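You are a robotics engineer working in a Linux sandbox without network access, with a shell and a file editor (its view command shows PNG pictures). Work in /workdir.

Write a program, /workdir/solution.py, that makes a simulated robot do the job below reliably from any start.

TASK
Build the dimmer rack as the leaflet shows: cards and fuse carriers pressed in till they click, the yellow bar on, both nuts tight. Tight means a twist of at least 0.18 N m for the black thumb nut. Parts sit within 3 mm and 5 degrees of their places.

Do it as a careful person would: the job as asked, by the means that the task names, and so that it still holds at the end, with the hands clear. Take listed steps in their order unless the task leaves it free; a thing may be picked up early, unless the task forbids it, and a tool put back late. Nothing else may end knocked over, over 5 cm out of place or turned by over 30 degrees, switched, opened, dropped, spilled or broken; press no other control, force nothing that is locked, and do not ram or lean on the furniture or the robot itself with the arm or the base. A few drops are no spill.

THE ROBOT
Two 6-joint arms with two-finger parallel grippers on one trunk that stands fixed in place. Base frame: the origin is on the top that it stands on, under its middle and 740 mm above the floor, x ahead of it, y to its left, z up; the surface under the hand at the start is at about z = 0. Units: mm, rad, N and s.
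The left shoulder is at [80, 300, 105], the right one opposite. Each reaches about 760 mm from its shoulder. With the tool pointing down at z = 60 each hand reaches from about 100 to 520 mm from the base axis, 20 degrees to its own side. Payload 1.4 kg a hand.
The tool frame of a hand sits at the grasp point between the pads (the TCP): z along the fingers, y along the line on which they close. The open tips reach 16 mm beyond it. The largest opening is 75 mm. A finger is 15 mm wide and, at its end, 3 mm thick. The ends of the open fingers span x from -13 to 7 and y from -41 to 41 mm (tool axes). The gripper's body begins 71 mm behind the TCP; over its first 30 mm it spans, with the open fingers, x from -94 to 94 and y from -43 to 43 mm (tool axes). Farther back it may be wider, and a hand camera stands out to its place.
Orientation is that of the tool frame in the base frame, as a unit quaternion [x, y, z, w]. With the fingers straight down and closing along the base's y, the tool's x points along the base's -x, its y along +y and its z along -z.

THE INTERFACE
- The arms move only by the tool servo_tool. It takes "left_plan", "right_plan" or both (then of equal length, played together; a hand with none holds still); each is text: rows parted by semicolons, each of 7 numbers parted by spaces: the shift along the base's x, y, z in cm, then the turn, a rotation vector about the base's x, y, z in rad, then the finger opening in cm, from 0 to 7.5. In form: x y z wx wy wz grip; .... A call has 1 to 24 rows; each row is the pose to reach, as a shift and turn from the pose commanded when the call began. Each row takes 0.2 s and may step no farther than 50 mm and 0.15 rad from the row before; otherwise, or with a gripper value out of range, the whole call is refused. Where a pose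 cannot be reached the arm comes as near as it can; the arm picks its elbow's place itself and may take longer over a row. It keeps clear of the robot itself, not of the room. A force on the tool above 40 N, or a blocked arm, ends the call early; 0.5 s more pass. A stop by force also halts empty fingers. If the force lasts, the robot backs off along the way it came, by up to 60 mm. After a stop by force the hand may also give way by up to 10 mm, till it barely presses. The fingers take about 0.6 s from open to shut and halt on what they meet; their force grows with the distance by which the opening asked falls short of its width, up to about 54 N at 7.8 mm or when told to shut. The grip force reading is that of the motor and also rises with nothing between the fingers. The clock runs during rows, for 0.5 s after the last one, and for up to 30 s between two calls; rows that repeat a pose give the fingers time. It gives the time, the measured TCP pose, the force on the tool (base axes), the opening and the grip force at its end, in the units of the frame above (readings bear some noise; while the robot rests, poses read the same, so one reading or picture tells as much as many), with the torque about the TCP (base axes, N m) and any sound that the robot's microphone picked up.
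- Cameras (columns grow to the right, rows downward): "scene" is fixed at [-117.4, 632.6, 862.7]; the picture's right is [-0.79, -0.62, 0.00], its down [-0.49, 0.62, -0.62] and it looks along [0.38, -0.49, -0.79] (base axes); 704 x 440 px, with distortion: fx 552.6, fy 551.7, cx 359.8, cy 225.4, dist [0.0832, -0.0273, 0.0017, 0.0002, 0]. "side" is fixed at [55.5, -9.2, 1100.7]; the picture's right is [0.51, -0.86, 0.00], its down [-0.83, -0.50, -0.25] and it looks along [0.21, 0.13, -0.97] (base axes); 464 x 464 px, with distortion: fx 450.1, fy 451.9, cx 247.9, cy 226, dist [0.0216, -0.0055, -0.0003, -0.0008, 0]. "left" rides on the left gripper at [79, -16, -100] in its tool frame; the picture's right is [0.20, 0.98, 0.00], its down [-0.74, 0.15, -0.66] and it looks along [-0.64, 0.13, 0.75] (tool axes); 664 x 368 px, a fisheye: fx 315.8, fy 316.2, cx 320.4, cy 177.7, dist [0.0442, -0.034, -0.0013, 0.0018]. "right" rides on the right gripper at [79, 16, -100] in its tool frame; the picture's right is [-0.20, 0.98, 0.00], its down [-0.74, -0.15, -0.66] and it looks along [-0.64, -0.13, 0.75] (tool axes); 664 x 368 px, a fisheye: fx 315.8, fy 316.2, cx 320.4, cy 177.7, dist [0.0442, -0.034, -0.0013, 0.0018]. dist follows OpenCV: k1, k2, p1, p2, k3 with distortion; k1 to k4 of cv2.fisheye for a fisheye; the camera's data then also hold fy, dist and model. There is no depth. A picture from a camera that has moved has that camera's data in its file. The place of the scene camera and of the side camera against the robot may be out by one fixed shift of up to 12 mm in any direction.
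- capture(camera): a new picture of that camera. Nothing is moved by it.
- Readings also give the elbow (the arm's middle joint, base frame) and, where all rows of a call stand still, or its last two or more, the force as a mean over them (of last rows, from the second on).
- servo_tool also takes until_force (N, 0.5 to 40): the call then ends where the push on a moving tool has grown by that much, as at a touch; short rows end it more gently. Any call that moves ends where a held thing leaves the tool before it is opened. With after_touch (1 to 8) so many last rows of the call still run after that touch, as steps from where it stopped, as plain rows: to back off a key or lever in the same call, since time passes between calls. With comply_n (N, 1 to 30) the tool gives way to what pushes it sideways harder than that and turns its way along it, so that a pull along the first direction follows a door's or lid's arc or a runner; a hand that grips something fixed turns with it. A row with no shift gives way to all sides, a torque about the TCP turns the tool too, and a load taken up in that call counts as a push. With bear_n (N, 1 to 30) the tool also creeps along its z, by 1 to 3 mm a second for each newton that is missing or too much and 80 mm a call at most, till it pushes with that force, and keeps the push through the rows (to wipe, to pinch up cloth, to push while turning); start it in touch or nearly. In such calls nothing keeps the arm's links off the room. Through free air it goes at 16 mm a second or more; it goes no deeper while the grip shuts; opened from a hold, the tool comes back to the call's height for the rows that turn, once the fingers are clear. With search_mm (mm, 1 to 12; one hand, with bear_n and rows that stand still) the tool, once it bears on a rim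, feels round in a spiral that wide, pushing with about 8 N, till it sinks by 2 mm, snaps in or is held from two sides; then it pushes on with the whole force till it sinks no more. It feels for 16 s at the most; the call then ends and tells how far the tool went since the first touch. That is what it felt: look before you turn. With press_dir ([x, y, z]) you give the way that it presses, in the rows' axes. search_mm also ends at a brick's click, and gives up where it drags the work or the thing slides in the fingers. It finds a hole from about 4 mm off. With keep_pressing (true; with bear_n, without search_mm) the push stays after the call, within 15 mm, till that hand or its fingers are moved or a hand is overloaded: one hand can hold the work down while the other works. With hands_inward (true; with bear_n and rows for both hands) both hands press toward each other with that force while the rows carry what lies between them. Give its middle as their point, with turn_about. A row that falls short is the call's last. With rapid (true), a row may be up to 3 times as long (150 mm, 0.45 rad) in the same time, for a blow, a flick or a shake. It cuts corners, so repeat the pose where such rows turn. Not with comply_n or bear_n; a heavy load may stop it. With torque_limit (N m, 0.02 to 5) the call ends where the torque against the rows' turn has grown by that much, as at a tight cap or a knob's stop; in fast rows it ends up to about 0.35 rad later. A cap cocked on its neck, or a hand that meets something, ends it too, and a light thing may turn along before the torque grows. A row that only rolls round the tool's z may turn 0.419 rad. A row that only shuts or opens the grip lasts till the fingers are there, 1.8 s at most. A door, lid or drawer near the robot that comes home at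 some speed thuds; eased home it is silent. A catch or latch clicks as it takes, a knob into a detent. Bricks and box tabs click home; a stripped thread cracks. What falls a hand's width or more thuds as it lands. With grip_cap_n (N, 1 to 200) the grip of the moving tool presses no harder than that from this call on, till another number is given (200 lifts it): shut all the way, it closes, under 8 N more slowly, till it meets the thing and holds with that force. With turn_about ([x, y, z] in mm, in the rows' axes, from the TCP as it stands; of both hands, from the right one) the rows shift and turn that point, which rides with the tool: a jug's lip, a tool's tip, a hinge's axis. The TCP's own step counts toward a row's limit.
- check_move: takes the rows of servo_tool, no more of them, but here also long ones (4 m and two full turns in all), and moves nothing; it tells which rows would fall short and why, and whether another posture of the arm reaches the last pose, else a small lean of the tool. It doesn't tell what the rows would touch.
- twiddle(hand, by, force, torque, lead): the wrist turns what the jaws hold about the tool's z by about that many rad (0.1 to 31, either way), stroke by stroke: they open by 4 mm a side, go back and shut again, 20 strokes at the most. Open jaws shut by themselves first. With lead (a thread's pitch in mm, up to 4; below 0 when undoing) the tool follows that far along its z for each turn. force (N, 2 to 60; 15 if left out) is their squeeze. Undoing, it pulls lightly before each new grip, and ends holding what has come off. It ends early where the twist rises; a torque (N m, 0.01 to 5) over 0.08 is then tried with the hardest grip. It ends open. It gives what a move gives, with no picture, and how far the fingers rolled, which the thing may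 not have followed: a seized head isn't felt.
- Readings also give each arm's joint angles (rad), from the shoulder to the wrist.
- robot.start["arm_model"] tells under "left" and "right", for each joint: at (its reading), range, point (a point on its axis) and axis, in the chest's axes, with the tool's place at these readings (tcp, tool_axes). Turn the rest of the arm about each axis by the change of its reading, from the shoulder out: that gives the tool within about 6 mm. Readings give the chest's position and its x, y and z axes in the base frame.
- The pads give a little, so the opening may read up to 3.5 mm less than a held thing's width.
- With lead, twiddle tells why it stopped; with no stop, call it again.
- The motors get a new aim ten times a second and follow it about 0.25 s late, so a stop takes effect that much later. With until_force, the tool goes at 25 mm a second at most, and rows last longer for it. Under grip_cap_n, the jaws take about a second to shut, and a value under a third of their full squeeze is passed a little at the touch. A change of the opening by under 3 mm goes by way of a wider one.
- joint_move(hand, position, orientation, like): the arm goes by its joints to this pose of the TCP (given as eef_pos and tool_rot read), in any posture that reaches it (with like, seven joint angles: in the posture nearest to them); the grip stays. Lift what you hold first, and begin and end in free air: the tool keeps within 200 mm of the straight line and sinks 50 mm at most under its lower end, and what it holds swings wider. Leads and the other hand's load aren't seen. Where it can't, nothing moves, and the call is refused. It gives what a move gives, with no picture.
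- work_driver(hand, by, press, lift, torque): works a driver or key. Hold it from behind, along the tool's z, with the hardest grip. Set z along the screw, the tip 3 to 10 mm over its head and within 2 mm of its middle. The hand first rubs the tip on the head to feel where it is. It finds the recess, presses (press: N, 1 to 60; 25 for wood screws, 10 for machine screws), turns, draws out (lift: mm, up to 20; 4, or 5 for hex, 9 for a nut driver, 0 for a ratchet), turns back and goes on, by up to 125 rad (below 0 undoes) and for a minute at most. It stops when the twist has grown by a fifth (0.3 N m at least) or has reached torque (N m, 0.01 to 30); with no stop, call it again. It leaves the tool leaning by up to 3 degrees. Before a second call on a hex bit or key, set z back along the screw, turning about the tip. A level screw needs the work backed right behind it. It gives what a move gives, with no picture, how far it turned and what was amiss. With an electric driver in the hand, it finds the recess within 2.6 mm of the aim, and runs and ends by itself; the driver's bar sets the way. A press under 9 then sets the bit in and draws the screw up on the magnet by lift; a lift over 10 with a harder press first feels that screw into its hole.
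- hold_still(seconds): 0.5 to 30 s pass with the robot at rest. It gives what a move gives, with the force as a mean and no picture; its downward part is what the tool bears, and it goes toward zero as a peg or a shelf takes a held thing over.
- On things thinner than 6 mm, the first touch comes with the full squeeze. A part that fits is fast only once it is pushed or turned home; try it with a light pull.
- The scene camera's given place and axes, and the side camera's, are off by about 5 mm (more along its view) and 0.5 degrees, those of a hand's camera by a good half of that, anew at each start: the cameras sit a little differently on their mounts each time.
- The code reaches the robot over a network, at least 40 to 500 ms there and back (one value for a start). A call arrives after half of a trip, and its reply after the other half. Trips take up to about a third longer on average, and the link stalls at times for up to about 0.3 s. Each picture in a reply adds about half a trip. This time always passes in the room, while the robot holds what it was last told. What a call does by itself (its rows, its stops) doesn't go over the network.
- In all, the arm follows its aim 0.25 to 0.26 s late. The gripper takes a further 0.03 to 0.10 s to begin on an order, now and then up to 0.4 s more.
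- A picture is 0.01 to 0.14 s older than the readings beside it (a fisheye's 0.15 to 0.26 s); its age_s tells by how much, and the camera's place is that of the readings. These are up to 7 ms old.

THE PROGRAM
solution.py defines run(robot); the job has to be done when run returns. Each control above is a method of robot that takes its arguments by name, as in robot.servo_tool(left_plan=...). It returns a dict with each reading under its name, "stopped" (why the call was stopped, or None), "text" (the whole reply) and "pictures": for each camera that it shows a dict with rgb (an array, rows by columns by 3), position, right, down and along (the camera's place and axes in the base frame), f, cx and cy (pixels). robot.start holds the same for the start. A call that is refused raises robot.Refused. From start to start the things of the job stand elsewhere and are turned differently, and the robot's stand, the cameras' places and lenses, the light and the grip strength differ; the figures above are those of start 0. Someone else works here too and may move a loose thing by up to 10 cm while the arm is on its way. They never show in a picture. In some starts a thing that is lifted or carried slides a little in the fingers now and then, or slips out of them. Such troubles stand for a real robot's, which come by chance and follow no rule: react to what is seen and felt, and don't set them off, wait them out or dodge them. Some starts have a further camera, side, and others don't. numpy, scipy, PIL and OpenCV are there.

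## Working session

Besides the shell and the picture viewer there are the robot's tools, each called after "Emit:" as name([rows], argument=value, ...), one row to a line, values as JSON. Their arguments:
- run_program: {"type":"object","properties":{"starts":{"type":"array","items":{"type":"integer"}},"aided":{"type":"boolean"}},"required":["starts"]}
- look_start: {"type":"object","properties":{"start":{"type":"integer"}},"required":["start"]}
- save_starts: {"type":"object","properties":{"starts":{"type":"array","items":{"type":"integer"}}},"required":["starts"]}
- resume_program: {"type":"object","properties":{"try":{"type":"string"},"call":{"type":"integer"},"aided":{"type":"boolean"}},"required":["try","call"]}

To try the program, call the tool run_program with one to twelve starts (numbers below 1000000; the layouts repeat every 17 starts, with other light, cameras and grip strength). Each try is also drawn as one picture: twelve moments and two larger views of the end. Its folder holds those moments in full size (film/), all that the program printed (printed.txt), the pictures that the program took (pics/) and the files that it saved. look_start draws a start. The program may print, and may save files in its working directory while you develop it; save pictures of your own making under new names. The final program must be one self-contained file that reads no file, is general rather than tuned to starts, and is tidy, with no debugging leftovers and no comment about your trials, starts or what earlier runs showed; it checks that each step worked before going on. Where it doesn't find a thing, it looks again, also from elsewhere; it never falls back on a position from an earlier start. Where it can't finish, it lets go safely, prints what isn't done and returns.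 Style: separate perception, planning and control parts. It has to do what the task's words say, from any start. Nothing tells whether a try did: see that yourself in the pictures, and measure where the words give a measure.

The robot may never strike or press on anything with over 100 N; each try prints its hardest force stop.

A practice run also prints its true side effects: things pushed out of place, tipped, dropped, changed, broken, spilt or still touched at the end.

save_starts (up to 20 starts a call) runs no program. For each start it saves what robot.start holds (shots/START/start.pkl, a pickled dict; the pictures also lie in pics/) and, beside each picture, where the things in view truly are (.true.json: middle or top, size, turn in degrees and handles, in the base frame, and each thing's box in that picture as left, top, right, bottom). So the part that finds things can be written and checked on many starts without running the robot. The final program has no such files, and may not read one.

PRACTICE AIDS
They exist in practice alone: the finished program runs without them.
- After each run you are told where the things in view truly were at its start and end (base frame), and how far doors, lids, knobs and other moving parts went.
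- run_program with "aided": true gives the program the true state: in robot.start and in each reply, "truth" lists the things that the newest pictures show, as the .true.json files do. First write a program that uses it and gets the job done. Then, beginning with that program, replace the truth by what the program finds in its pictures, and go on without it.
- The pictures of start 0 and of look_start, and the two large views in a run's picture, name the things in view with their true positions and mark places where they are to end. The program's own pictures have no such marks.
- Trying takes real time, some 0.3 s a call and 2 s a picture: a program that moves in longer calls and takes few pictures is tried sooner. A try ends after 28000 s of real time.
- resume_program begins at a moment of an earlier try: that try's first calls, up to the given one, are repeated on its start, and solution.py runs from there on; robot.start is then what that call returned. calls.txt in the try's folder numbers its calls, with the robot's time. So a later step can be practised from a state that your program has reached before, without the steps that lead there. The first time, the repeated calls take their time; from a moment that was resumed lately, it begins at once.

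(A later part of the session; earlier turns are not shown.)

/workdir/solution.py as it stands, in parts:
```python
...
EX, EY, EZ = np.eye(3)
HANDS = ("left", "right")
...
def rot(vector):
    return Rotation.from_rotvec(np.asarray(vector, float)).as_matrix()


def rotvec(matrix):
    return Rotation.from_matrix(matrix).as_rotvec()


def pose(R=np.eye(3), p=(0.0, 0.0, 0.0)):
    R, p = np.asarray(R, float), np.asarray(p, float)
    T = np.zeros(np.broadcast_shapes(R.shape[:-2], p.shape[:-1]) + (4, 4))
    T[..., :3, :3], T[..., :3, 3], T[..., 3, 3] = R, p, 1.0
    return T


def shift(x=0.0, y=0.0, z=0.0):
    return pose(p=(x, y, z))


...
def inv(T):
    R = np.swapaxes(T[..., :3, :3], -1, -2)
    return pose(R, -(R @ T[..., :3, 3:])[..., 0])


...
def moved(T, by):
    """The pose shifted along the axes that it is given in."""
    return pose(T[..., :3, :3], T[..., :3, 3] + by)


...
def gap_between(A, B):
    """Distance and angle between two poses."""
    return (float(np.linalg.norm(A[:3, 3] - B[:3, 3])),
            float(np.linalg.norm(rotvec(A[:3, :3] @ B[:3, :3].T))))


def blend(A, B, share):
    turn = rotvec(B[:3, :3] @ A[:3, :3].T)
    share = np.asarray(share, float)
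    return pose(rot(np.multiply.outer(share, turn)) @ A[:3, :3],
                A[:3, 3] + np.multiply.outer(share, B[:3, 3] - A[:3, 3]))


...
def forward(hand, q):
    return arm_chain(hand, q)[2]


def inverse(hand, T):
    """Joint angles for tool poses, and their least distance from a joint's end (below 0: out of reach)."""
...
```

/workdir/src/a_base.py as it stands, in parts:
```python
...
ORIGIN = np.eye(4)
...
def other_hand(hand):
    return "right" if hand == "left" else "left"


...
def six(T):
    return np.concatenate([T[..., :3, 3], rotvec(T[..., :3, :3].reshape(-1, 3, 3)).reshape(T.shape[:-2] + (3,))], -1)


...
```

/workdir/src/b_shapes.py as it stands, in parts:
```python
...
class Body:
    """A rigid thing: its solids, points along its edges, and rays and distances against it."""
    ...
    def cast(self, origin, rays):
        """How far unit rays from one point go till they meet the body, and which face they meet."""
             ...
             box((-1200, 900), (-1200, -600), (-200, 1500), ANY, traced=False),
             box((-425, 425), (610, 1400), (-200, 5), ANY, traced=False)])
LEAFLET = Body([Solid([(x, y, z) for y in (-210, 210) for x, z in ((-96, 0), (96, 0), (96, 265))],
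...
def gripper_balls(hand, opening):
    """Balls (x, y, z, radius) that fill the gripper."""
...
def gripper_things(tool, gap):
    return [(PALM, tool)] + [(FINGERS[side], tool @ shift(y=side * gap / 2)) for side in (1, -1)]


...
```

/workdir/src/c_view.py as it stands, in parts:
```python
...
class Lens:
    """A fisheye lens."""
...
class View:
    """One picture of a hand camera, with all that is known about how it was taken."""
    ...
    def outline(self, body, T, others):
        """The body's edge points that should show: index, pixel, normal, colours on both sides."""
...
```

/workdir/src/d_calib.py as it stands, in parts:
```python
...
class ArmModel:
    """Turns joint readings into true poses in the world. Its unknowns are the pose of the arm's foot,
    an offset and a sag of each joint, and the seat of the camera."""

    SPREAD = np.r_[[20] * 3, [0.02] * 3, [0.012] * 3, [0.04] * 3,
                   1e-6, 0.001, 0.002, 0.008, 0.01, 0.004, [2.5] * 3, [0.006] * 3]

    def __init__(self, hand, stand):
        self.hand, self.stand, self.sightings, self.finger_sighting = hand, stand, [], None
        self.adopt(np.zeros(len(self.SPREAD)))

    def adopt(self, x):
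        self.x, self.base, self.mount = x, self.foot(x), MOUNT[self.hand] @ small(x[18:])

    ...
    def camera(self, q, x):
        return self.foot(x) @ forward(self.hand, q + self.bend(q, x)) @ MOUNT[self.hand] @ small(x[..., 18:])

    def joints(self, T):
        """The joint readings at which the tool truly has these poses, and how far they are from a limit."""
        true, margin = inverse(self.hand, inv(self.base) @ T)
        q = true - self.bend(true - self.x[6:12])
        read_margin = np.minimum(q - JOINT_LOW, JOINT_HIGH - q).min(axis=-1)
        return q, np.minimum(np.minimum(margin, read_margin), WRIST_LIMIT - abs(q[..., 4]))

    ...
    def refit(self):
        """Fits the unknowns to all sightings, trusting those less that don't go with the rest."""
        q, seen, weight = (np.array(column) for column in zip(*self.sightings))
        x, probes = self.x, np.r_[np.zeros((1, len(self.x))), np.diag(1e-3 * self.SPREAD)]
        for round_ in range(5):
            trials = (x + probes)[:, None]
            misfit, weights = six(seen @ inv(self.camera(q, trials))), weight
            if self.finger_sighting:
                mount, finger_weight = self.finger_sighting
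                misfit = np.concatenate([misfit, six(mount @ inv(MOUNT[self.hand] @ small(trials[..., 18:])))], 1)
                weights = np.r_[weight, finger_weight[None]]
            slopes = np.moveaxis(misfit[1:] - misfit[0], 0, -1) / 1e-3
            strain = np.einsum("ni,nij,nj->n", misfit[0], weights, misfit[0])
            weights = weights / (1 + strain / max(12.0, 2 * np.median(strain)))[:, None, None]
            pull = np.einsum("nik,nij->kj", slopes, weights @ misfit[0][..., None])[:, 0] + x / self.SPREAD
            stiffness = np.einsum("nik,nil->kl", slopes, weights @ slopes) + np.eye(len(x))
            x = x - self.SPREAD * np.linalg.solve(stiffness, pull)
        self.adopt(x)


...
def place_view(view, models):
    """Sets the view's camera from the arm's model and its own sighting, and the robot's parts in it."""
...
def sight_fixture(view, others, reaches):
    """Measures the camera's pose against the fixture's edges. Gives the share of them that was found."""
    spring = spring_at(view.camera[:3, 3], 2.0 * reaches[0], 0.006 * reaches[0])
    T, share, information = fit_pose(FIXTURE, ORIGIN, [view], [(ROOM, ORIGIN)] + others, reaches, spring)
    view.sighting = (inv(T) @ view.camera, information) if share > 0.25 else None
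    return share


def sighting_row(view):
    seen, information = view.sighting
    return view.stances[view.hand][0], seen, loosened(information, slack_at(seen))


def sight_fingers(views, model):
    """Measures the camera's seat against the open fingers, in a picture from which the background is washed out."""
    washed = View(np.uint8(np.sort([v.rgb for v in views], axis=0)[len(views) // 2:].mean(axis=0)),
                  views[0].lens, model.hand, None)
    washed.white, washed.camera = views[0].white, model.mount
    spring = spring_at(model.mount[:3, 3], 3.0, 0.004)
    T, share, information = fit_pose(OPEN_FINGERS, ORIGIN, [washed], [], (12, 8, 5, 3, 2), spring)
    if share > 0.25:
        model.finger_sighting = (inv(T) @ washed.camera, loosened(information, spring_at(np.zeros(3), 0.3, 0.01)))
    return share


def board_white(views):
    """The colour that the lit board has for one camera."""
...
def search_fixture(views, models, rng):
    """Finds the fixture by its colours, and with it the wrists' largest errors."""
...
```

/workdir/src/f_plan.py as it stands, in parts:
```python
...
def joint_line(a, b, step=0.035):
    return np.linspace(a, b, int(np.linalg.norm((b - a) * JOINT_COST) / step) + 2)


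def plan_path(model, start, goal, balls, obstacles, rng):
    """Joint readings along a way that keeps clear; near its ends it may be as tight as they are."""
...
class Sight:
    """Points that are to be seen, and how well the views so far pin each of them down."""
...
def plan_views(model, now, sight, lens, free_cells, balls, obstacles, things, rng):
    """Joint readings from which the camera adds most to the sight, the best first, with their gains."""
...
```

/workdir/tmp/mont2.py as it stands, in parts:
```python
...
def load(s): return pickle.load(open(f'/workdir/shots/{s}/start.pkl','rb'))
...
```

```bash
cd /workdir && cat > src/g_control.py <<'E'


# =====================================================================================
# Control: rows for the arms, in true poses
# =====================================================================================

ROW_MM, ROW_RAD, ROWS_A_CALL = 44.0, 0.13, 24


class Trouble(Exception):
    """A step has not worked; the job looks again and tries anew."""


class Arm:
    """One arm: its last readings, what it was told last, and what it holds."""

    def __init__(self, robot, hand, model, arms):
        self.robot, self.hand, self.model, self.arms = robot, hand, model, arms
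        self.opening, self.load, self.hold, self.offsets = FULL_OPENING, None, None, [np.zeros(3)]
        self.take(robot.start)
        self.aim = self.read

    def take(self, reply):
        R = Rotation.from_quat(reply[self.hand + "_tool_rot"]).as_matrix()
        self.raw = pose(R, reply[self.hand + "_eef_pos"])
        self.gap, self.force = reply[self.hand + "_finger_gap"], np.array(reply[self.hand + "_force"])

    @property
    def read(self):
        return moved(self.raw, -np.mean(self.offsets[-4:], axis=0))

    @property
    def q(self):
        return inverse(self.hand, self.read)[0]

    @property
    def tool(self):
        return self.model.tool(self.q)

    @property
    def aimed_q(self):
        return inverse(self.hand, self.aim)[0]

    @property
    def aimed_tool(self):
        return self.model.tool(self.aimed_q)

    def call(self, control, **arguments):
        reply = getattr(self.robot, control)(**arguments)
        for arm in self.arms.values():
            arm.take(reply)
        return reply

    def picture(self):
        """Takes a picture; the camera's place in it is a finer reading of the hand than the usual one."""
        picture = self.robot.capture(camera=self.hand)["pictures"][self.hand]
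        axes = Rotation.from_matrix(np.array([picture[key] for key in ("right", "down", "along")]).T).as_matrix()
        read = pose(axes, picture["position"]) @ inv(MOUNT[self.hand])
        offset = self.raw[:3, 3] - read[:3, 3]
        if np.linalg.norm(offset) < 4:
            self.offsets.append(offset)
        self.raw = moved(read, np.mean(self.offsets[-4:], axis=0))
        return picture

    def send(self, poses, **options):
        """Plays rows given as read poses. Gives the last reply."""
        for first in range(0, len(poses), ROWS_A_CALL):
            rows = poses[first:first + ROWS_A_CALL]
            numbers = np.c_[(rows[:, :3, 3] - self.aim[:3, 3]) / 10, rotvec(rows[:, :3, :3] @ self.aim[:3, :3].T),
                            np.full(len(rows), self.opening / 10)]
            plan = ";".join(" ".join("%.4f" % value for value in row) for row in numbers)
            reply = self.call("servo_tool", **{self.hand + "_plan": plan}, **options)
            distance, angle = gap_between(self.read, rows[-1])
            if reply["stopped"] or "bear_n" in options or distance > 25 or angle > 0.15:
                self.aim = self.read
                break
            self.aim = rows[-1]
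        return reply

    def follow(self, path, pace=1.0, rest=1, **options):
        """Goes through joint readings, easing in and out; pace is a share of the highest speed."""
        path = np.concatenate([joint_line(a, b, 0.01) for a, b in zip(np.r_[[self.aimed_q], path], path)])
        poses = forward(self.hand, path)
        distance, angle = gap_between(poses[:-1], poses[1:])
        way = np.r_[0, np.cumsum(np.maximum(distance / ROW_MM, angle / ROW_RAD) / pace + 1e-9)]
        count = int(way[-1]) + 2
        steps = np.minimum(np.minimum(np.arange(count), np.arange(count)[::-1]) + 1, 2.0)
        marks = np.r_[np.cumsum(steps) / steps.sum(), np.ones(rest)] * way[-1]
        return self.send(forward(self.hand, np.stack([np.interp(marks, way, q) for q in path.T], 1)), **options)

    def line(self, T, speed=100.0, **options):
        """Takes the tool straight to a true pose, at so many mm a second."""
        q, margin = self.model.joints(blend(self.aimed_tool, T, np.linspace(0, 1, 9)[1:]))
        if margin.min() < -0.02:
            raise Trouble("the %s hand can't reach that far" % self.hand)
        return self.follow(q, 0.2 * speed / ROW_MM, **options)

    def settle(self, T, tolerance=0.6, tries=3):
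        """Makes up for the joints' friction till the tool rests at a true pose."""
        for _ in range(tries):
            distance, angle = gap_between(self.tool, T)
            if distance < tolerance and angle < 0.012 * tolerance:
                break
            self.aim = self.read
            self.line(T, 40.0)

    def grip(self, opening, **options):
        self.opening = float(np.clip(opening, 0, FULL_OPENING))
        return self.send(np.array([self.aim] * 2), **options)
E
cat > src/e_scene.py <<'E'


# =====================================================================================
# Perception, part 4: the scene as it is believed to be, and looking at it
# =====================================================================================

BOARD_GUESS = (360.0, 0.0, 0.0)


class Part:
    def __init__(self, kind, T):
        self.kind, self.body, self.T, self.placed = kind, SHAPES[kind], T, False


class Scene:
    """The arms, the parts found so far, and room that is kept clear because it hasn't been seen yet."""

    def __init__(self, robot):
        self.rng, self.arms, self.parts = np.random.default_rng(0), {}, []
        self.models = {hand: ArmModel(hand, shift(*-np.array(BOARD_GUESS))) for hand in HANDS}
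        for hand in HANDS:
            self.arms[hand] = Arm(robot, hand, self.models[hand], self.arms)
        self.lens = {hand: Lens(robot.start["pictures"][hand]) for hand in HANDS}
        self.white, self.leaflet, self.unseen, self.masks = {}, [], [], {}

    def pose_of(self, part):
        for arm in self.arms.values():
            if arm.load is part:
                return arm.tool @ arm.hold
        return part.T

    def things(self, without=()):
        """All but the robot, as bodies with poses."""
        return ([(FIXTURE, ORIGIN), (ROOM, ORIGIN)] + self.leaflet
                + [(part.body, self.pose_of(part)) for part in self.parts if part not in without])

    def obstacles(self, hand, without=(), other_at=None):
        other = self.arms[other_hand(hand)]
        return (self.things(list(without) + [self.arms[hand].load]) + self.unseen + [(STAND, self.models[hand].base)]
                + other.model.things(other.q if other_at is None else other_at, other.gap))

    def free_cells(self, hand, gap):
        """The cells of a camera's picture that its own gripper leaves free, with some room to spare."""
        key = (hand, round(gap / 3))
        if key not in self.masks:
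            lens, mount = self.lens[hand], self.models[hand].mount
            depth = cast(gripper_things(ORIGIN, gap), mount[:3, 3], lens.cell_rays.reshape(-1, 3) @ mount[:3, :3].T)[0]
            self.masks[key] = ndimage.minimum_filter(np.isinf(depth).reshape(lens.cell_used.shape) & lens.cell_used, 7)
        return self.masks[key]

    def snap(self, hand):
        """A new view, placed by the arm's model alone."""
        rgb = np.array(self.arms[hand].picture()["rgb"], np.uint8)
        view = View(rgb, self.lens[hand], hand, {h: (arm.q, arm.gap) for h, arm in self.arms.items()})
        view.white = self.white.get(hand)
        place_view(view, self.models)
        return view

    def look(self, hand):
        """A new view, checked against the fixture; the arm's model learns from it."""
        view, model = self.snap(hand), self.models[hand]
        sight_fixture(view, self.things()[2:], (8, 5, 3, 2) if len(model.sightings) < 8 else (4, 2.5, 2))
        if view.sighting:
            model.sightings.append(sighting_row(view))
            model.refit()
            place_view(view, self.models)
        return view

    def calibrate(self, views):
        """Finds the fixture and first models of the arms from a few views. Tells whether it has."""
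        def set_white():
            for hand in HANDS:
                self.white[hand] = board_white([v for v in views if v.hand == hand])
            for view in views:
                view.white = self.white[view.hand]

        set_white()
        search_fixture(views, self.models, self.rng)
        for reaches in ((14, 9, 5, 3), (6, 4, 3, 2)):
            for view in views:
                view.sighting = None
                place_view(view, self.models)
            set_white()
            shares = [sight_fixture(view, [], reaches) for view in views]
            for hand, model in self.models.items():
                model.sightings = [sighting_row(v) for v in views if v.hand == hand and v.sighting]
                if model.sightings:
                    model.refit()
        for view in views:
            place_view(view, self.models)
        return np.median(shares) > 0.4 and min(len(model.sightings) for model in self.models.values()) >= 2
E
cat > src/h_job.py <<'E'


# =====================================================================================
# The job
# =====================================================================================


def slab(top):
    return [(Body([box((-330, 420), (-700, 700), (-10, top), ANY, traced=False)]), ORIGIN)]


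def bench_points(x, y, step):
    points = np.array([(a, b, 15.0) for a in np.arange(*x, step) for b in np.arange(*y, step)])
    return points[FIXTURE.distance(points + 25 * EZ) > 5]


class Job:
    def __init__(self, robot):
        self.scene = Scene(robot)
        self.arms, self.rng = self.scene.arms, self.scene.rng

    def balls(self, arm):
        balls = gripper_balls(arm.hand, max(arm.gap, arm.opening))
        return balls

    def travel(self, arm, goal, without=()):
        path = plan_path(arm.model, arm.aimed_q, goal, self.balls(arm), self.scene.obstacles(arm.hand, without), self.rng)
        if path is None:
            raise Trouble("there is no free way for the %s arm" % arm.hand)
        if arm.follow(path, 0.6 if arm.load else 1.0, rest=2)["stopped"]:
            raise Trouble("the %s arm was stopped on its way" % arm.hand)

    def park(self, arm):
        if np.abs(arm.aimed_q - REST).max() > 0.1:
            self.travel(arm, REST)

    def view_options(self, arm, sight):
        scene = self.scene
        obstacles = scene.obstacles(arm.hand)
        return plan_views(arm.model, arm.q, sight, scene.lens[arm.hand], scene.free_cells(arm.hand, arm.gap),
                          self.balls(arm), obstacles, [t for t in obstacles if not any(t is u for u in scene.unseen)],
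                          self.rng)

    def note(self, sight, view):
        sight.note(view.camera, view.lens, self.scene.free_cells(view.hand, view.stances[view.hand][1]),
                   self.scene.things() + view.robot_parts[3:])

    def survey(self):
        scene, views = self.scene, []
        for arm in self.arms.values():
            arm.follow([REST])
        scene.unseen = slab(175) + [(Body([box((170, 900), (-700, 700), (0, 300), ANY, traced=False)]), ORIGIN)]
        for arm in self.arms.values():
            side = 1 if arm.hand == "left" else -1
            sight = Sight(bench_points((-170, 171), (-250, 451), 40.0) * (1, side, 1), 380.0)
            for _ in range(3):
                self.travel(arm, self.view_options(arm, sight)[0][1])
                views.append(scene.snap(arm.hand))
                self.note(sight, views[-1])
            self.park(arm)
        print("calibrated", scene.calibrate(views))
        scene.unseen = slab(125)
        scene.leaflet = [(LEAFLET, shift(265, y)) for y in (-110, 90)]
        sight = Sight(bench_points((-300, 201), (-540, 521), 30.0), 300.0)
        for view in views:
            self.note(sight, view)
        for arm in self.arms.values():
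            for _ in range(6):
                gain, q = self.view_options(arm, sight)[0]
                self.travel(arm, q)
                views.append(scene.look(arm.hand))
                self.note(sight, views[-1])
                print(arm.hand, round(gain, 3), views[-1].sighting is not None)
            self.park(arm)
            print("fingers", sight_fingers([v for v in views if v.hand == arm.hand], arm.model))
            arm.model.refit()
        return views


def run(robot):
    Job(robot).survey()
E
cat > dev/build.py <<'E'
import glob,sys
src=''.join(open(f).read() for f in sorted(glob.glob('/workdir/src/*.py')))
for extra in sys.argv[1:]: src+='\n\n'+open(f'/workdir/dev/{extra}.py').read()
open('/workdir/solution.py','w').write(src)
compile(src,'solution.py','exec');print(len(src.splitlines()),'lines')
E
cat > dev/hooks.py <<'E'
# ---- development only: logs everything to files
import pickle,traceback,sys
np.set_printoptions(precision=2,suppress=True,linewidth=200)
DEV=dict(views=[],calls=[],log=open('dev.txt','w'),n=0,scene=None,truth=None,t0=time.time())
def log(*a):
    print('[%d c%d v%d cpu%.0f]'%(time.time()-DEV['t0'],DEV['n'],len(DEV['views']),time.process_time()),*a,file=DEV['log'],flush=True)
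class Spy:
    def __init__(s,r): s._r=r;s.start=r.start;s.Refused=r.Refused;DEV['truth']=r.start.get('truth')
    def __getattr__(s,name):
        def f(**kw):
            rep=getattr(s._r,name)(**kw);DEV['n']+=1
            if rep.get('truth'): DEV['truth']=rep['truth']
            DEV['calls'].append((name,kw,{k:v for k,v in rep.items() if k!='pictures'}))
            if name!='capture':
                h=kw.get('hand') or('left' if 'left_plan' in kw else 'right')
                odd={k:v for k,v in rep.items() if not k.startswith(('left_','right_','chest')) and k not in('pictures','text','truth','time','stopped') and 'joints allow' not in k}
                log('   ',name,h,{k:(v.count(';')+1 if k.endswith('plan') else v) for k,v in kw.items()},'t',rep.get('time'),'F',rep.get(h+'_force'),'gap',rep.get(h+'_finger_gap'),rep.get(h+'_finger_force'),rep['stopped'] or '',odd or '')
            return rep
        return f
_snap=Scene.snap
def snap(self,hand):
    DEV['scene']=self;v=_snap(self,hand);v.number=len(DEV['views']);v.truth=DEV['truth']
    v.parts=[(p.kind,self.pose_of(p)) for p in self.parts];v.call=DEV['n'];DEV['views'].append(v);return v
Scene.snap=snap
def dump():
    sc=DEV['scene']
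    pickle.dump(dict(views=[dict(rgb=v.rgb,hand=v.hand,stances=v.stances,camera=v.camera,white=v.white,sighting=v.sighting,truth=v.truth,parts=v.parts,call=v.call) for v in DEV['views']],calls=DEV['calls'],
        models={h:dict(x=m.x,stand=m.stand,sightings=m.sightings,finger_sighting=m.finger_sighting) for h,m in sc.models.items()},leaflet=[T for _,T in sc.leaflet],parts=[(p.kind,sc.pose_of(p)) for p in sc.parts]),open('dev.pkl','wb'))
_run=run
def run(robot):
    try: _run(Spy(robot))
    except Exception: log(traceback.format_exc());print(traceback.format_exc()[-1500:])
    dump();print('calls',DEV['n'],'views',len(DEV['views']),'cpu %.0f'%time.process_time(),'real %.0f'%(time.time()-DEV['t0']))
E
python3 dev/build.py hooks
cat > dev/fake.py <<'E'
# a robot that only follows its rows, to test the planning offline
import pickle
class Fake:
    class Refused(Exception): pass
    def __init__(s,start):
        s.start=pickle.load(open(f'/workdir/shots/{start}/start.pkl','rb'));s.T={h:pose(Rotation.from_quat(s.start[h+'_tool_rot']).as_matrix(),s.start[h+'_eef_pos']) for h in HANDS};s.gap={h:75. for h in HANDS};s.n=0
    def rep(s):
        r={'stopped':None,'text':''}
        for h in HANDS: r.update({h+'_tool_rot':Rotation.from_matrix(s.T[h][:3,:3]).as_quat(),h+'_eef_pos':s.T[h][:3,3],h+'_finger_gap':s.gap[h],h+'_force':[0,0,0]})
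        return r
    def servo_tool(s,**kw):
        for h in HANDS:
            if h+'_plan' in kw:
                R=np.array([[float(x) for x in r.split()] for r in kw[h+'_plan'].split(';')]);assert len(R)<=24;s.n+=len(R)
                P=pose(rot(R[:,3:6])@s.T[h][:3,:3],s.T[h][:3,3]+R[:,:3]*10);d,a=gap_between(np.r_[[s.T[h]],P[:-1]],P);assert d.max()<=50 and a.max()<=.15,(d,a)
                s.T[h]=P[-1];s.gap[h]=R[-1,6]*10
        return s.rep()
    def capture(s,camera):
        C=s.T[camera]@MOUNT[camera];p=dict(s.start['pictures'][camera]);p.update(right=C[:3,0],down=C[:3,1],along=C[:3,2],position=C[:3,3]);return {'pictures':{camera:p}}
E
cat > dev/load.py <<'E'
import glob,pickle,sys,os
for _f in sorted(glob.glob('/workdir/src/*.py')): exec(compile(open(_f).read(),_f,'exec'))
np.set_printoptions(precision=2,suppress=True,linewidth=200)
exec(open('/workdir/dev/fake.py').read())
E
cat > tmp/t.py <<'E'
exec(open('dev/load.py').read())
Scene.calibrate=lambda s,v:True
Scene.look=Scene.snap
sight_fingers=lambda *a:0
ArmModel.refit=lambda s:0
_s=Scene.snap
def sn(s,h):
    v=_s(s,h);print(h,v.stances[h][0],v.camera[:3,3],v.camera[:3,2],time.process_time());return v
Scene.look=Scene.snap=sn
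r=Fake(0);run(r);print(r.n)
E
python3 tmp/t.py
```

```text
1264 lines
left [-0.72 -0.28  0.24  1.44  0.79  1.15] [-118.97  303.03  371.52] [ 0.5  -0.23 -0.84] 0.955614452
left [-0.48 -0.16  0.09  0.9   0.06  1.93] [ 48.94 258.34 363.62] [ 0.13 -0.75 -0.65] 1.052972179
left [-0.96  0.03 -0.13  1.06 -0.12 -1.58] [-204.78  -62.62  363.04] [ 0.65  0.02 -0.76] 1.139993396
right [ 0.32 -0.46  0.16  1.43  0.17  0.26] [-249.71 -222.51  304.67] [ 0.88  0.12 -0.46] 1.333416118
right [ 0.21  0.28 -0.22  1.33  1.02  1.14] [ -24.73 -119.36  389.21] [ 0.24  0.37 -0.9 ] 1.443499518
right [-0.01 -0.53  0.34  1.18 -0.18 -1.91] [ -99.94 -433.91  354.53] [ 0.41  0.5  -0.76] 1.542295587
calibrated True
left [-0.98  0.01  0.15  1.16 -0.41 -1.03] [-268.76   20.55  289.53] [ 0.47 -0.22 -0.86] 1.686442844
left 0.274 False
left [ 0.5  -0.71  0.58  1.15  0.01  1.4 ] [-246.63  464.42  258.53] [ 0.82 -0.25 -0.52] 1.800895134
left 0.232 False
left [ 1.37 -0.26  0.4   1.36 -0.3  -1.94] [-125.41  540.    282.46] [-0.36 -0.24 -0.9 ] 1.928325466
left 0.213 False
left [-1.21  0.41 -0.18  1.23  0.83  1.81] [-37.88 -20.79 326.03] [ 0.14 -0.04 -0.99] 2.108905331
left 0.187 False
left [-1.42  0.61 -0.45  1.25  0.64  1.9 ] [ -96.36 -128.73  294.62] [-0.06 -0.09 -0.99] 2.222393481
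left 0.209 False
left [-0.18 -0.47  0.44  1.44  0.14  0.92] [-206.32  381.22  268.91] [ 0.55 -0.43 -0.72] 2.348479844
left 0.182 False
fingers 0
right [ 0.69 -0.52  0.41  1.36  0.04 -1.89] [ -74.7  -267.29  289.16] [-0.32  0.62 -0.72] 2.47093761
right 0.167 False
right [-0.53 -0.85  0.71  1.   -0.22 -1.85] [-245.03 -487.73  300.95] [ 0.7   0.14 -0.7 ] 2.587346654
right 0.177 False
right [ 0.54 -0.29  0.33  1.29 -0.24  1.47] [-151.12  -89.    248.41] [ 0.49 -0.66 -0.58] 2.70413303
right 0.139 False
right [ 0.3  -0.35  0.33  1.37  0.33 -0.45] [-209.85 -287.37  246.64] [ 0.61  0.6  -0.51] 2.820928604
right 0.128 False
right [ 0.92  0.56 -0.68  1.29  0.23 -1.76] [ 66.34   9.32 266.86] [-0.5   0.68 -0.54] 2.94277988
right 0.129 False
right [ 1.28  0.69 -0.89  1.31  0.05  1.5 ] [-280.91  198.63  299.83] [ 0.66  0.08 -0.74] 3.055657416
right 0.122 False
fingers 0
471
```

```bash
cd /workdir && python3 - <<'E'
s=open('src/h_job.py').read()
s=s.replace("[(Body([box((170, 900), (-700, 700), (0, 300), ANY, traced=False)]), ORIGIN)]","[(Body([box((170, 900), (-700, 700), (0, 300), ANY, traced=False),\n                                          box((-900, 900), (-900, -470), (0, 900), ANY, traced=False)]), ORIGIN)]")
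open('src/h_job.py','w').write(s)
E
python3 dev/build.py hooks
```

```text
1265 lines
```

Emit:
run_program(starts=[0,11], aided=true)

```text
start 0: the program ran to its end; ended at 125 s after 50 calls; force stops 0; side effects: none; picture: runs/006_start0/film.png
truly, at the start (base frame, mm): locking bar middle [255.0, 367.0, 23.0], turned -90.0 degrees; power card middle [370.0, 364.0, 60.0], turned -90.0 degrees; triac card middle [365.0, 481.0, 20.0], turned 151.0 degrees; control card middle [348.0, -69.0, 36.0], turned -154.0 degrees; triac card middle [231.0, -231.0, 28.0], turned 7.0 degrees; triac card middle [414.0, 314.0, 43.0], turned 90.0 degrees; fuse carrier middle [179.0, 76.0, 20.0], turned 116.0 degrees; fuse carrier middle [158.0, -37.0, 20.0], turned 29.0 degrees; fuse carrier middle [232.0, -84.0, 16.0], turned 90.0 degrees; black thumb nut middle [252.0, -341.0, 8.0], turned -17.0 degrees; black thumb nut middle [470.0, 109.0, 16.0], turned 91.0 degrees; dimmer rack case middle [325.0, 115.0, 66.0], turned -90.0 degrees; rack kitting board middle [375.0, 115.0, 22.0], turned -90.0 degrees; leaflet middle [660.0, 159.0, 133.0], turned -96.0 degrees
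truly, at the end (base frame, mm): locking bar middle [255.0, 367.0, 23.0], turned -90.0 degrees; power card middle [370.0, 364.0, 60.0], turned -90.0 degrees; triac card middle [365.0, 481.0, 20.0], turned 151.0 degrees; control card middle [348.0, -69.0, 36.0], turned -154.0 degrees; triac card middle [231.0, -231.0, 28.0], turned 7.0 degrees; triac card middle [414.0, 314.0, 43.0], turned 90.0 degrees; fuse carrier middle [179.0, 76.0, 20.0], turned 116.0 degrees; fuse carrier middle [158.0, -37.0, 20.0], turned 29.0 degrees; fuse carrier middle [232.0, -84.0, 16.0], turned 90.0 degrees; black thumb nut middle [252.0, -341.0, 8.0], turned -17.0 degrees; black thumb nut middle [470.0, 109.0, 16.0], turned 91.0 degrees; dimmer rack case middle [325.0, 115.0, 66.0], turned -90.0 degrees
calibrated True
left 0.354 True
left 0.288 True
left 0.234 True
left 0.21 True
left 0.227 True
left 0.18 True
fingers 0.6279777377224548
right 0.167 True
right 0.153 True
right 0.125 True
right 0.117 True
right 0.152 True
right 0.116 True
fingers 0.6510947880993833
calls 50 views 18 cpu 4 real 136

start 11: the program ran to its end; ended at 132 s after 52 calls; force stops 0; side effects: none; picture: runs/006_start11/film.png
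truly, at the start (base frame, mm): locking bar middle [255.0, 67.0, 23.0], turned -90.0 degrees; power card middle [141.0, 141.0, 12.0], turned 111.0 degrees; triac card middle [226.0, -28.0, 25.0], turned -11.0 degrees; control card middle [146.0, -242.0, 9.0], turned -156.0 degrees; triac card middle [504.0, -360.0, 20.0], turned -22.0 degrees; triac card middle [370.0, 4.0, 60.0], turned -90.0 degrees; fuse carrier middle [274.0, -621.0, 20.0], turned 110.0 degrees; fuse carrier middle [285.0, -340.0, 28.0], turned -126.0 degrees; fuse carrier middle [176.0, -358.0, 20.0], turned -104.0 degrees; black thumb nut middle [468.0, -454.0, 16.0], turned 82.0 degrees; black thumb nut middle [350.0, -360.0, 16.0], turned -143.0 degrees; dimmer rack case middle [325.0, -185.0, 66.0], turned -90.0 degrees; rack kitting board middle [375.0, -185.0, 22.0], turned -90.0 degrees; scrap tray middle [245.0, 495.0, 13.0], turned -92.0 degrees; red thumb nut middle [375.0, 572.0, 83.0], turned -90.0 degrees; leaflet middle [668.0, -153.0, 133.0], turned -87.0 degrees
truly, at the end (base frame, mm): locking bar middle [255.0, 67.0, 23.0], turned -90.0 degrees; power card middle [141.0, 141.0, 12.0], turned 111.0 degrees; triac card middle [226.0, -28.0, 25.0], turned -11.0 degrees; control card middle [146.0, -242.0, 9.0], turned -156.0 degrees; triac card middle [504.0, -360.0, 20.0], turned -22.0 degrees; triac card middle [370.0, 4.0, 60.0], turned -90.0 degrees; fuse carrier middle [274.0, -621.0, 20.0], turned 110.0 degrees; fuse carrier middle [285.0, -340.0, 28.0], turned -126.0 degrees; fuse carrier middle [176.0, -358.0, 20.0], turned -104.0 degrees; black thumb nut middle [468.0, -454.0, 16.0], turned 82.0 degrees; black thumb nut middle [350.0, -360.0, 16.0], turned -143.0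 degrees; dimmer rack case middle [325.0, -185.0, 66.0], turned -90.0 degrees
calibrated True
left 0.301 True
left 0.278 True
left 0.226 True
left 0.202 True
left 0.16 True
left 0.191 True
fingers 0.6450433123172343
right 0.241 True
right 0.194 True
right 0.161 True
right 0.169 True
right 0.14 True
right 0.11 True
fingers 0.6357381563128672
calls 52 views 18 cpu 4 real 141
```

```bash
cd /workdir && head -30 runs/006_start0/dev.txt; cat > dev/replay.py <<'E'
exec(open('/workdir/dev/load.py').read())
def load(run):
    D=pickle.load(open(f'/workdir/runs/{run}/dev.pkl','rb'));start=int(run.split('start')[1])
    sc=Scene(Fake(0));views=[]
    for h,m in sc.models.items():
        d=D['models'][h];m.stand=d['stand'];m.sightings=d['sightings'];m.finger_sighting=d['finger_sighting'];m.adopt(d['x'])
    for k,d in enumerate(D['views']):
        v=View(d['rgb'],sc.lens[d['hand']],d['hand'],d['stances']);v.white=d['white'];v.sighting=d['sighting'];v.truth=d['truth'];v.number=k;v.parts=d['parts'];v.call=d['call'];v.camera0=d['camera'];place_view(v,sc.models);views.append(v);sc.white[v.hand]=v.white
    sc.leaflet=[(LEAFLET,T) for T in D['leaflet']]
    for a in sc.arms.values(): a.raw=a.aim=forward(a.hand,REST)
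    return sc,views,D
def draw(view,things,others=(),sc=2,gamma=.7,colour=(255,0,255),flip=True):
    im=cv2.resize((255*(view.rgb[...,::-1]/255)**gamma).astype(np.uint8),None,fx=sc,fy=sc,interpolation=cv2.INTER_CUBIC)
    for k,(b,T) in enumerate(things):
        if not len(b.edge): continue
        i,px,n,c=view.outline(b,T,[t for j,t in enumerate(things) if j!=k]+list(others))
        for p in px: cv2.circle(im,tuple(np.round(((p+.5)*sc-.5)*16).astype(int)),int(6*sc),colour,-1,cv2.LINE_AA,4)
    if flip: im=im[::-1,::-1].copy()
    cv2.putText(im,str(getattr(view,'number','')),(5,22),0,.7,(0,255,255),2)
    return im
def sheet(ims,cols,name='a'):
    ims=list(ims)
    while len(ims)%cols: ims.append(np.zeros_like(ims[0]))
    cv2.imwrite(f'/workdir/tmp/{name}.png',np.vstack([np.hstack(ims[i:i+cols]) for i in range(0,len(ims),cols)]))
def residuals(m):
    q,seen,w=(np.array(c) for c in zip(*m.sightings));e=six(seen@inv(m.camera(q,m.x)))
    return np.einsum('ni,nij,nj->n',e,w,e)
def show_model(m):
    x=m.x;print(m.hand,'base',x[:3],np.degrees(x[3:6]),'off',np.degrees(x[6:12]),'sag',np.degrees(x[12:18]),'mount',x[18:21],np.degrees(x[21:]))
E
cat > tmp/t.py <<'E'
exec(open('dev/replay.py').read())
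for run in('006_start0','006_start11'):
    sc,V,D=load(run)
    for h,m in sc.models.items():
        show_model(m);print('   strain',residuals(m).round(0),'finger',six(inv(MOUNT[h])@m.finger_sighting[0])*[1,1,1,57,57,57],sc.white[h],m.base[:3,3])
sheet([draw(v,[(FIXTURE,ORIGIN)],sc=1) for v in V[:12]],3)
E
python3 tmp/t.py
```

```text
[2 c1 v0 cpu0]     servo_tool left {'left_plan': 12} t 3.1 F [-0.4, -0.3, 0.7] gap 75.0 0.0  
[4 c2 v0 cpu0]     servo_tool right {'right_plan': 12} t 6.2 F [-0.7, 0.8, 1.3] gap 75.0 0.1  
[8 c3 v0 cpu1]     servo_tool left {'left_plan': 20} t 10.9 F [-0.7, 1.3, 0.7] gap 75.0 0.1  
[12 c5 v1 cpu1]     servo_tool left {'left_plan': 10} t 14.0 F [-0.6, -0.3, 0.4] gap 75.0 0.1  
[18 c7 v2 cpu1]     servo_tool left {'left_plan': 24} t 20.0 F [-1.4, 1.5, -1.9] gap 75.0 0.0  
[20 c8 v2 cpu1]     servo_tool left {'left_plan': 4} t 21.5 F [-0.8, 0.9, 0.5] gap 75.0 0.2  
[24 c10 v3 cpu1]     servo_tool left {'left_plan': 15} t 25.5 F [0.3, -0.3, -0.8] gap 75.0 0.1  
[27 c11 v3 cpu1]     servo_tool right {'right_plan': 10} t 28.3 F [-1.3, 0.6, 0.5] gap 75.0 0.0  
[32 c13 v4 cpu1]     servo_tool right {'right_plan': 14} t 32.2 F [-0.2, -0.4, 0.5] gap 75.0 0.0  
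[38 c15 v5 cpu1]     servo_tool right {'right_plan': 24} t 38.1 F [1.1, 0.2, 0.4] gap 75.0 0.1  
[40 c16 v5 cpu1]     servo_tool right {'right_plan': 5} t 39.8 F [-0.3, 0.4, 0.0] gap 75.0 0.1  
[45 c18 v6 cpu1]     servo_tool right {'right_plan': 19} t 44.6 F [0.0, -1.0, -0.2] gap 75.0 0.0  
[50 c19 v6 cpu2]     servo_tool left {'left_plan': 14} t 49.3 F [0.9, 0.3, 0.0] gap 75.0 0.0  
[54 c21 v7 cpu2]     servo_tool left {'left_plan': 13} t 53.0 F [-0.3, -0.2, 0.2] gap 75.0 0.2  
[60 c23 v8 cpu3]     servo_tool left {'left_plan': 24} t 59.0 F [-0.9, 0.6, -0.2] gap 75.0 0.1  
[62 c24 v8 cpu3]     servo_tool left {'left_plan': 3} t 60.3 F [-0.7, -0.9, -1.0] gap 75.0 0.1  
[68 c26 v9 cpu3]     servo_tool left {'left_plan': 24} t 66.2 F [-0.1, 0.8, -0.2] gap 75.0 0.0  
[70 c27 v9 cpu3]     servo_tool left {'left_plan': 4} t 67.7 F [0.0, -1.5, -0.4] gap 75.0 0.1  
[76 c29 v10 cpu3]     servo_tool left {'left_plan': 19} t 72.7 F [-0.3, 0.2, -0.7] gap 75.0 0.0  
[83 c31 v11 cpu3]     servo_tool left {'left_plan': 24} t 78.6 F [-1.1, -0.6, 0.1] gap 75.0 0.1  
[90 c33 v12 cpu3]     servo_tool left {'left_plan': 24} t 84.5 F [-0.5, 0.7, -1.9] gap 75.0 0.2  
[92 c34 v12 cpu3]     servo_tool left {'left_plan': 3} t 85.8 F [0.1, -0.1, -0.1] gap 75.0 0.3  
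[96 c35 v12 cpu3]     servo_tool right {'right_plan': 16} t 89.9 F [0.2, -1.0, 0.3] gap 75.0 0.0  
[101 c37 v13 cpu3]     servo_tool right {'right_plan': 13} t 93.6 F [-0.4, 0.5, 0.6] gap 75.0 0.0  
[107 c39 v14 cpu4]     servo_tool right {'right_plan': 17} t 98.2 F [1.0, 0.7, -0.1] gap 75.0 0.0  
[114 c41 v15 cpu4]     servo_tool right {'right_plan': 24} t 104.2 F [0.8, -0.5, 0.3] gap 75.0 0.2  
[116 c42 v15 cpu4]     servo_tool right {'right_plan': 5} t 105.9 F [-2.8, 0.4, -1.2] gap 75.0 0.0  
[122 c44 v16 cpu4]     servo_tool right {'right_plan': 24} t 111.8 F [1.0, 0.3, 1.4] gap 75.0 0.1  
[123 c45 v16 cpu4]     servo_tool right {'right_plan': 3} t 113.1 F [1.2, 0.3, 0.2] gap 75.0 0.0  
[128 c47 v17 cpu4]     servo_tool right {'right_plan': 18} t 117.9 F [0.4, -1.5, 0.1] gap 75.0 0.2  
left base [ -7.5  -12.81  -2.57] [ 0.17 -0.69 -1.68] off [-0.61 -0.23  0.12 -0.16 -0.48  0.12] sag [ 0.    0.05  0.02  0.04 -0.   -0.02] mount [ 1.68 -1.46 -1.48] [-0.05 -0.02  0.05]
   strain [10.  5.  4.  7.  4.  6.  8.  7. 13.] finger [ 1.59 -0.35 -1.32  0.18  0.02 -0.03] [137. 152. 151.] [-369.05 -115.55   -4.22]
right base [-40.84  -9.87  -1.26] [-0.06 -0.83 -1.92] off [-0.69 -0.15  0.24 -2.32  0.06 -3.11] sag [ 0.    0.04  0.02  0.07  0.3  -0.09] mount [1.07 0.73 1.16] [-0.1   0.19 -0.1 ]
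   strain [ 4.  2.  9.  1.  1. 20.  3.  7.  4.] finger [ 1.12  1.27  1.38 -0.    0.17  0.01] [150. 151. 145.] [-383.37 -113.69   -2.35]
left base [  4.47 -10.98  -2.21] [ 0.09 -0.9   0.39] off [ 0.14  0.09  0.25  0.71  0.07 -1.31] sag [ 0.    0.04 -0.03  0.01 -0.18 -0.02] mount [-1.42  0.43 -8.84] [-0.18 -0.09  0.11]
   strain [ 3.  2.  2. 17. 14.  4. 21.  5.  4.] finger [-1.51  1.12 -7.86 -0.03 -0.09  0.01] [148. 150. 141.] [-371.13  186.48   -3.6 ]
right base [  9.01 -13.61  -3.71] [-0.05 -0.69  0.21] off [ 0.08  0.22 -0.42  0.61  1.09  0.84] sag [ 0.    0.02 -0.    0.2   0.08 -0.01] mount [ 2.92 -0.07 -0.16] [-0.22  0.31 -0.04]
   strain [ 2.  7.  2.  6. 67. 14.  2. 14.  4.] finger [ 2.76  0.82 -0.06 -0.07  0.33  0.11] [153. 149. 139.] [-370.13  183.76   -4.7 ]
```

View /workdir/tmp/a.png

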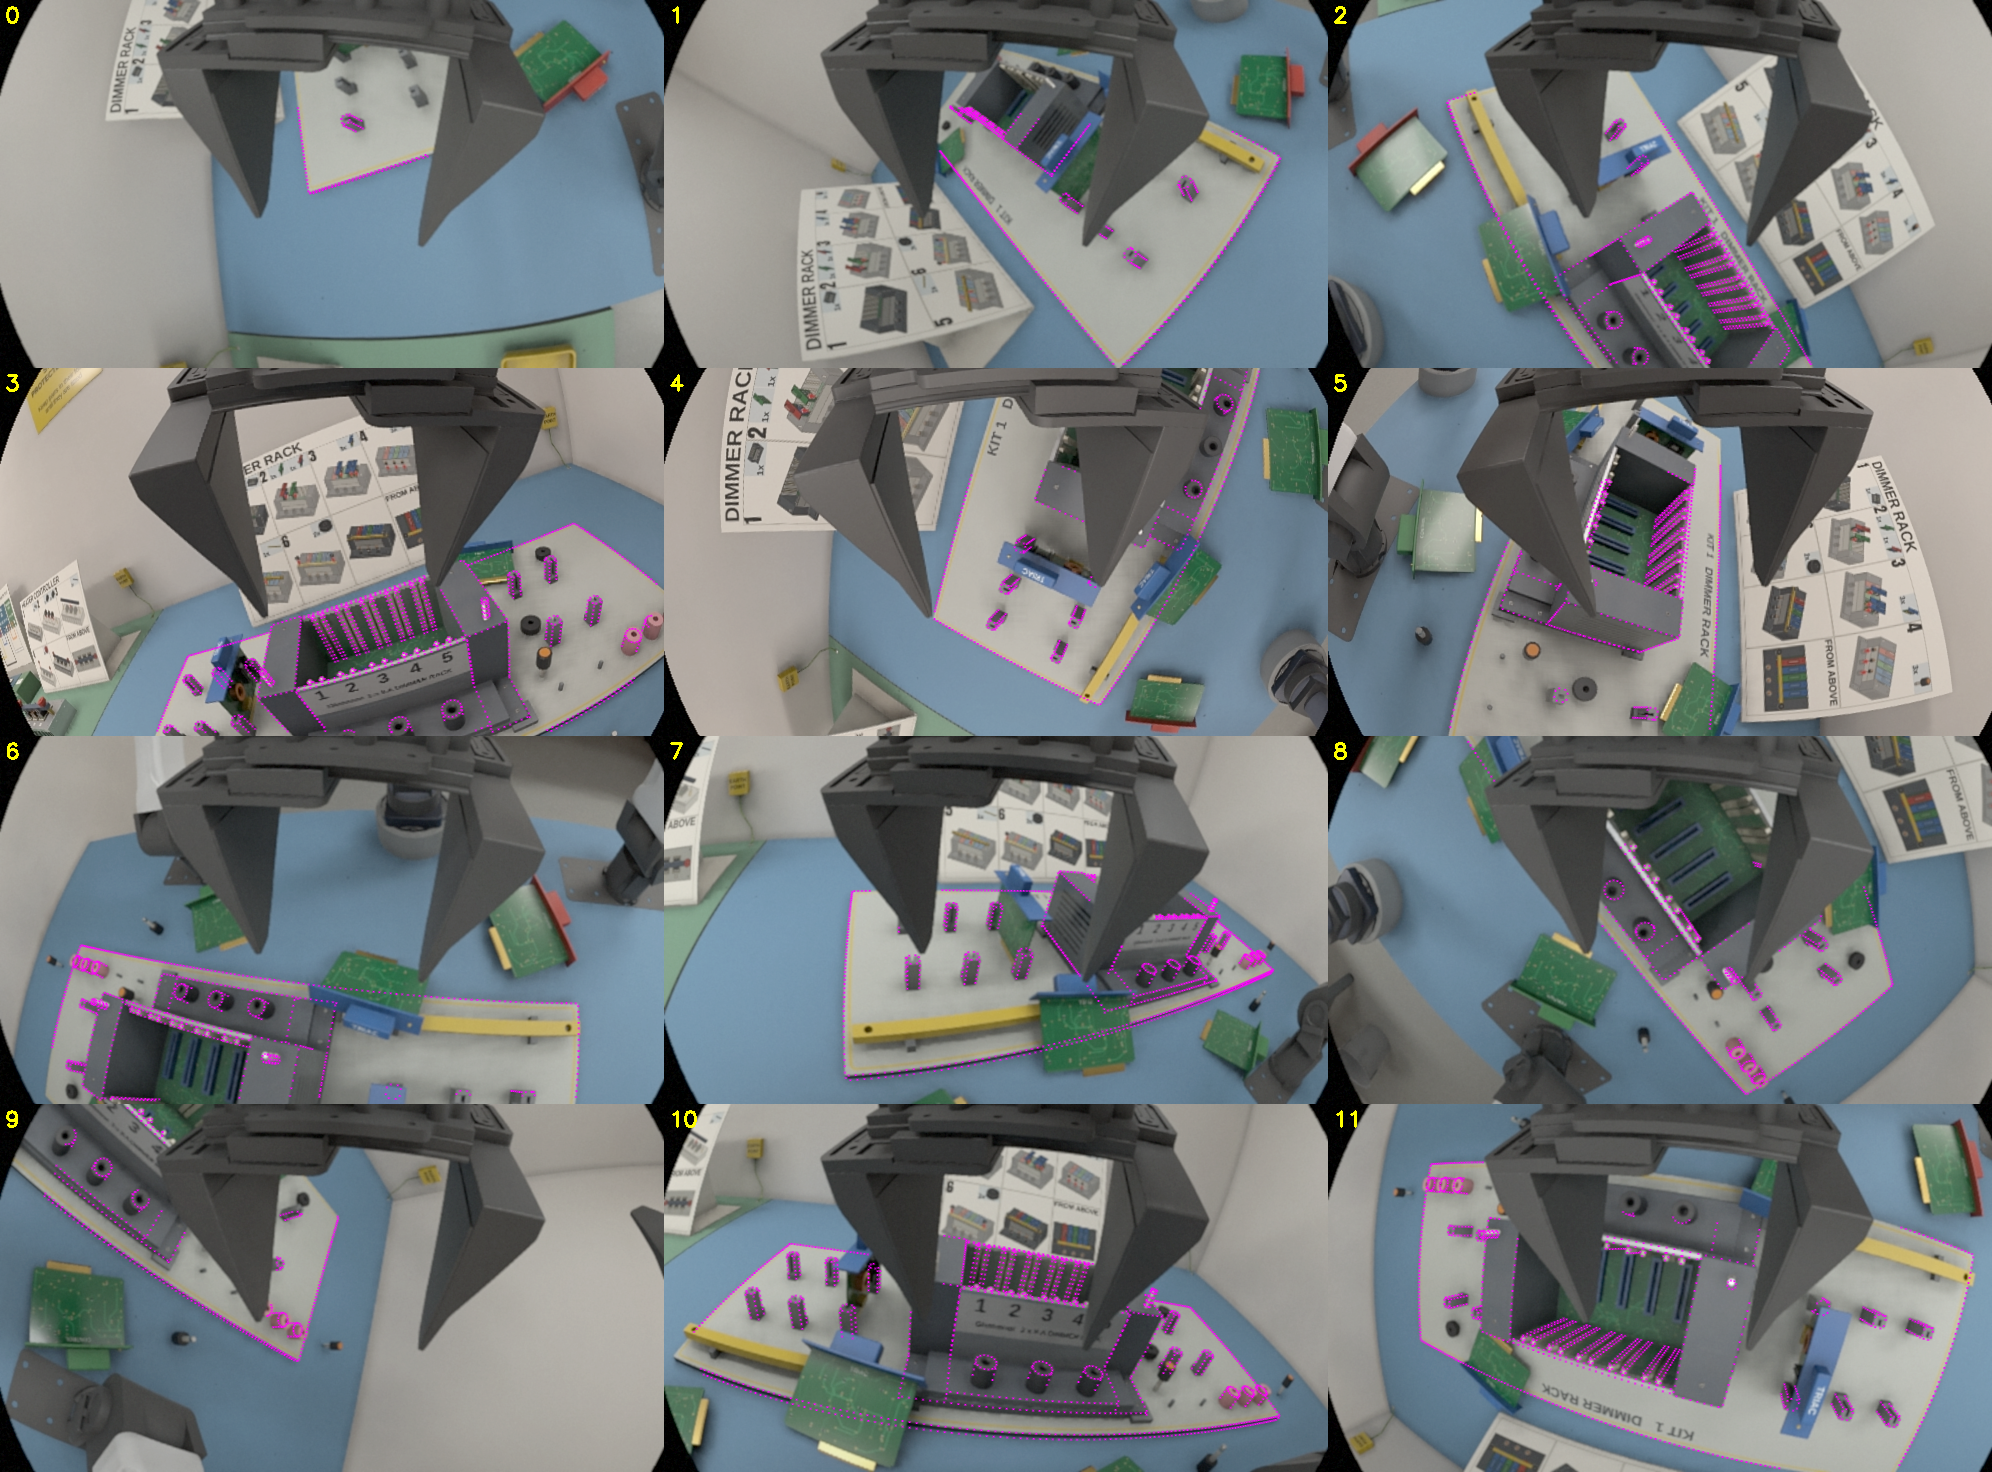

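```bash
cd /workdir && sed -i 's/1e-6, 0.001, 0.002, 0.008, 0.01, 0.004, \[2.5\] \* 3, \[0.006\] \* 3\]/1e-6, 0.001, 0.002, 0.008, 0.01, 0.004, 2.5, 2.5, 5, [0.005] * 3]/; s/spring = spring_at(model.mount\[:3, 3\], 3.0, 0.004)/spring = spring_at(model.mount[:3, 3], 5.0, 0.004)/' src/d_calib.py && sed -i 's/box((-425, 425), (610, 1400), (-200, 5), ANY, traced=False)\])/box((-425, 425), (610, 1400), (-200, 120), ANY, traced=False),\n             box((130, 425), (610, 1400), (0, 280), ANY, traced=False)])/' src/b_shapes.py && python3 dev/build.py hooks; (for i in $(seq 1 30); do uptime; free -m | sed -n 2p; sleep 20; done > tmp/load.txt 2>&1 &)
```

```text
1266 lines
```

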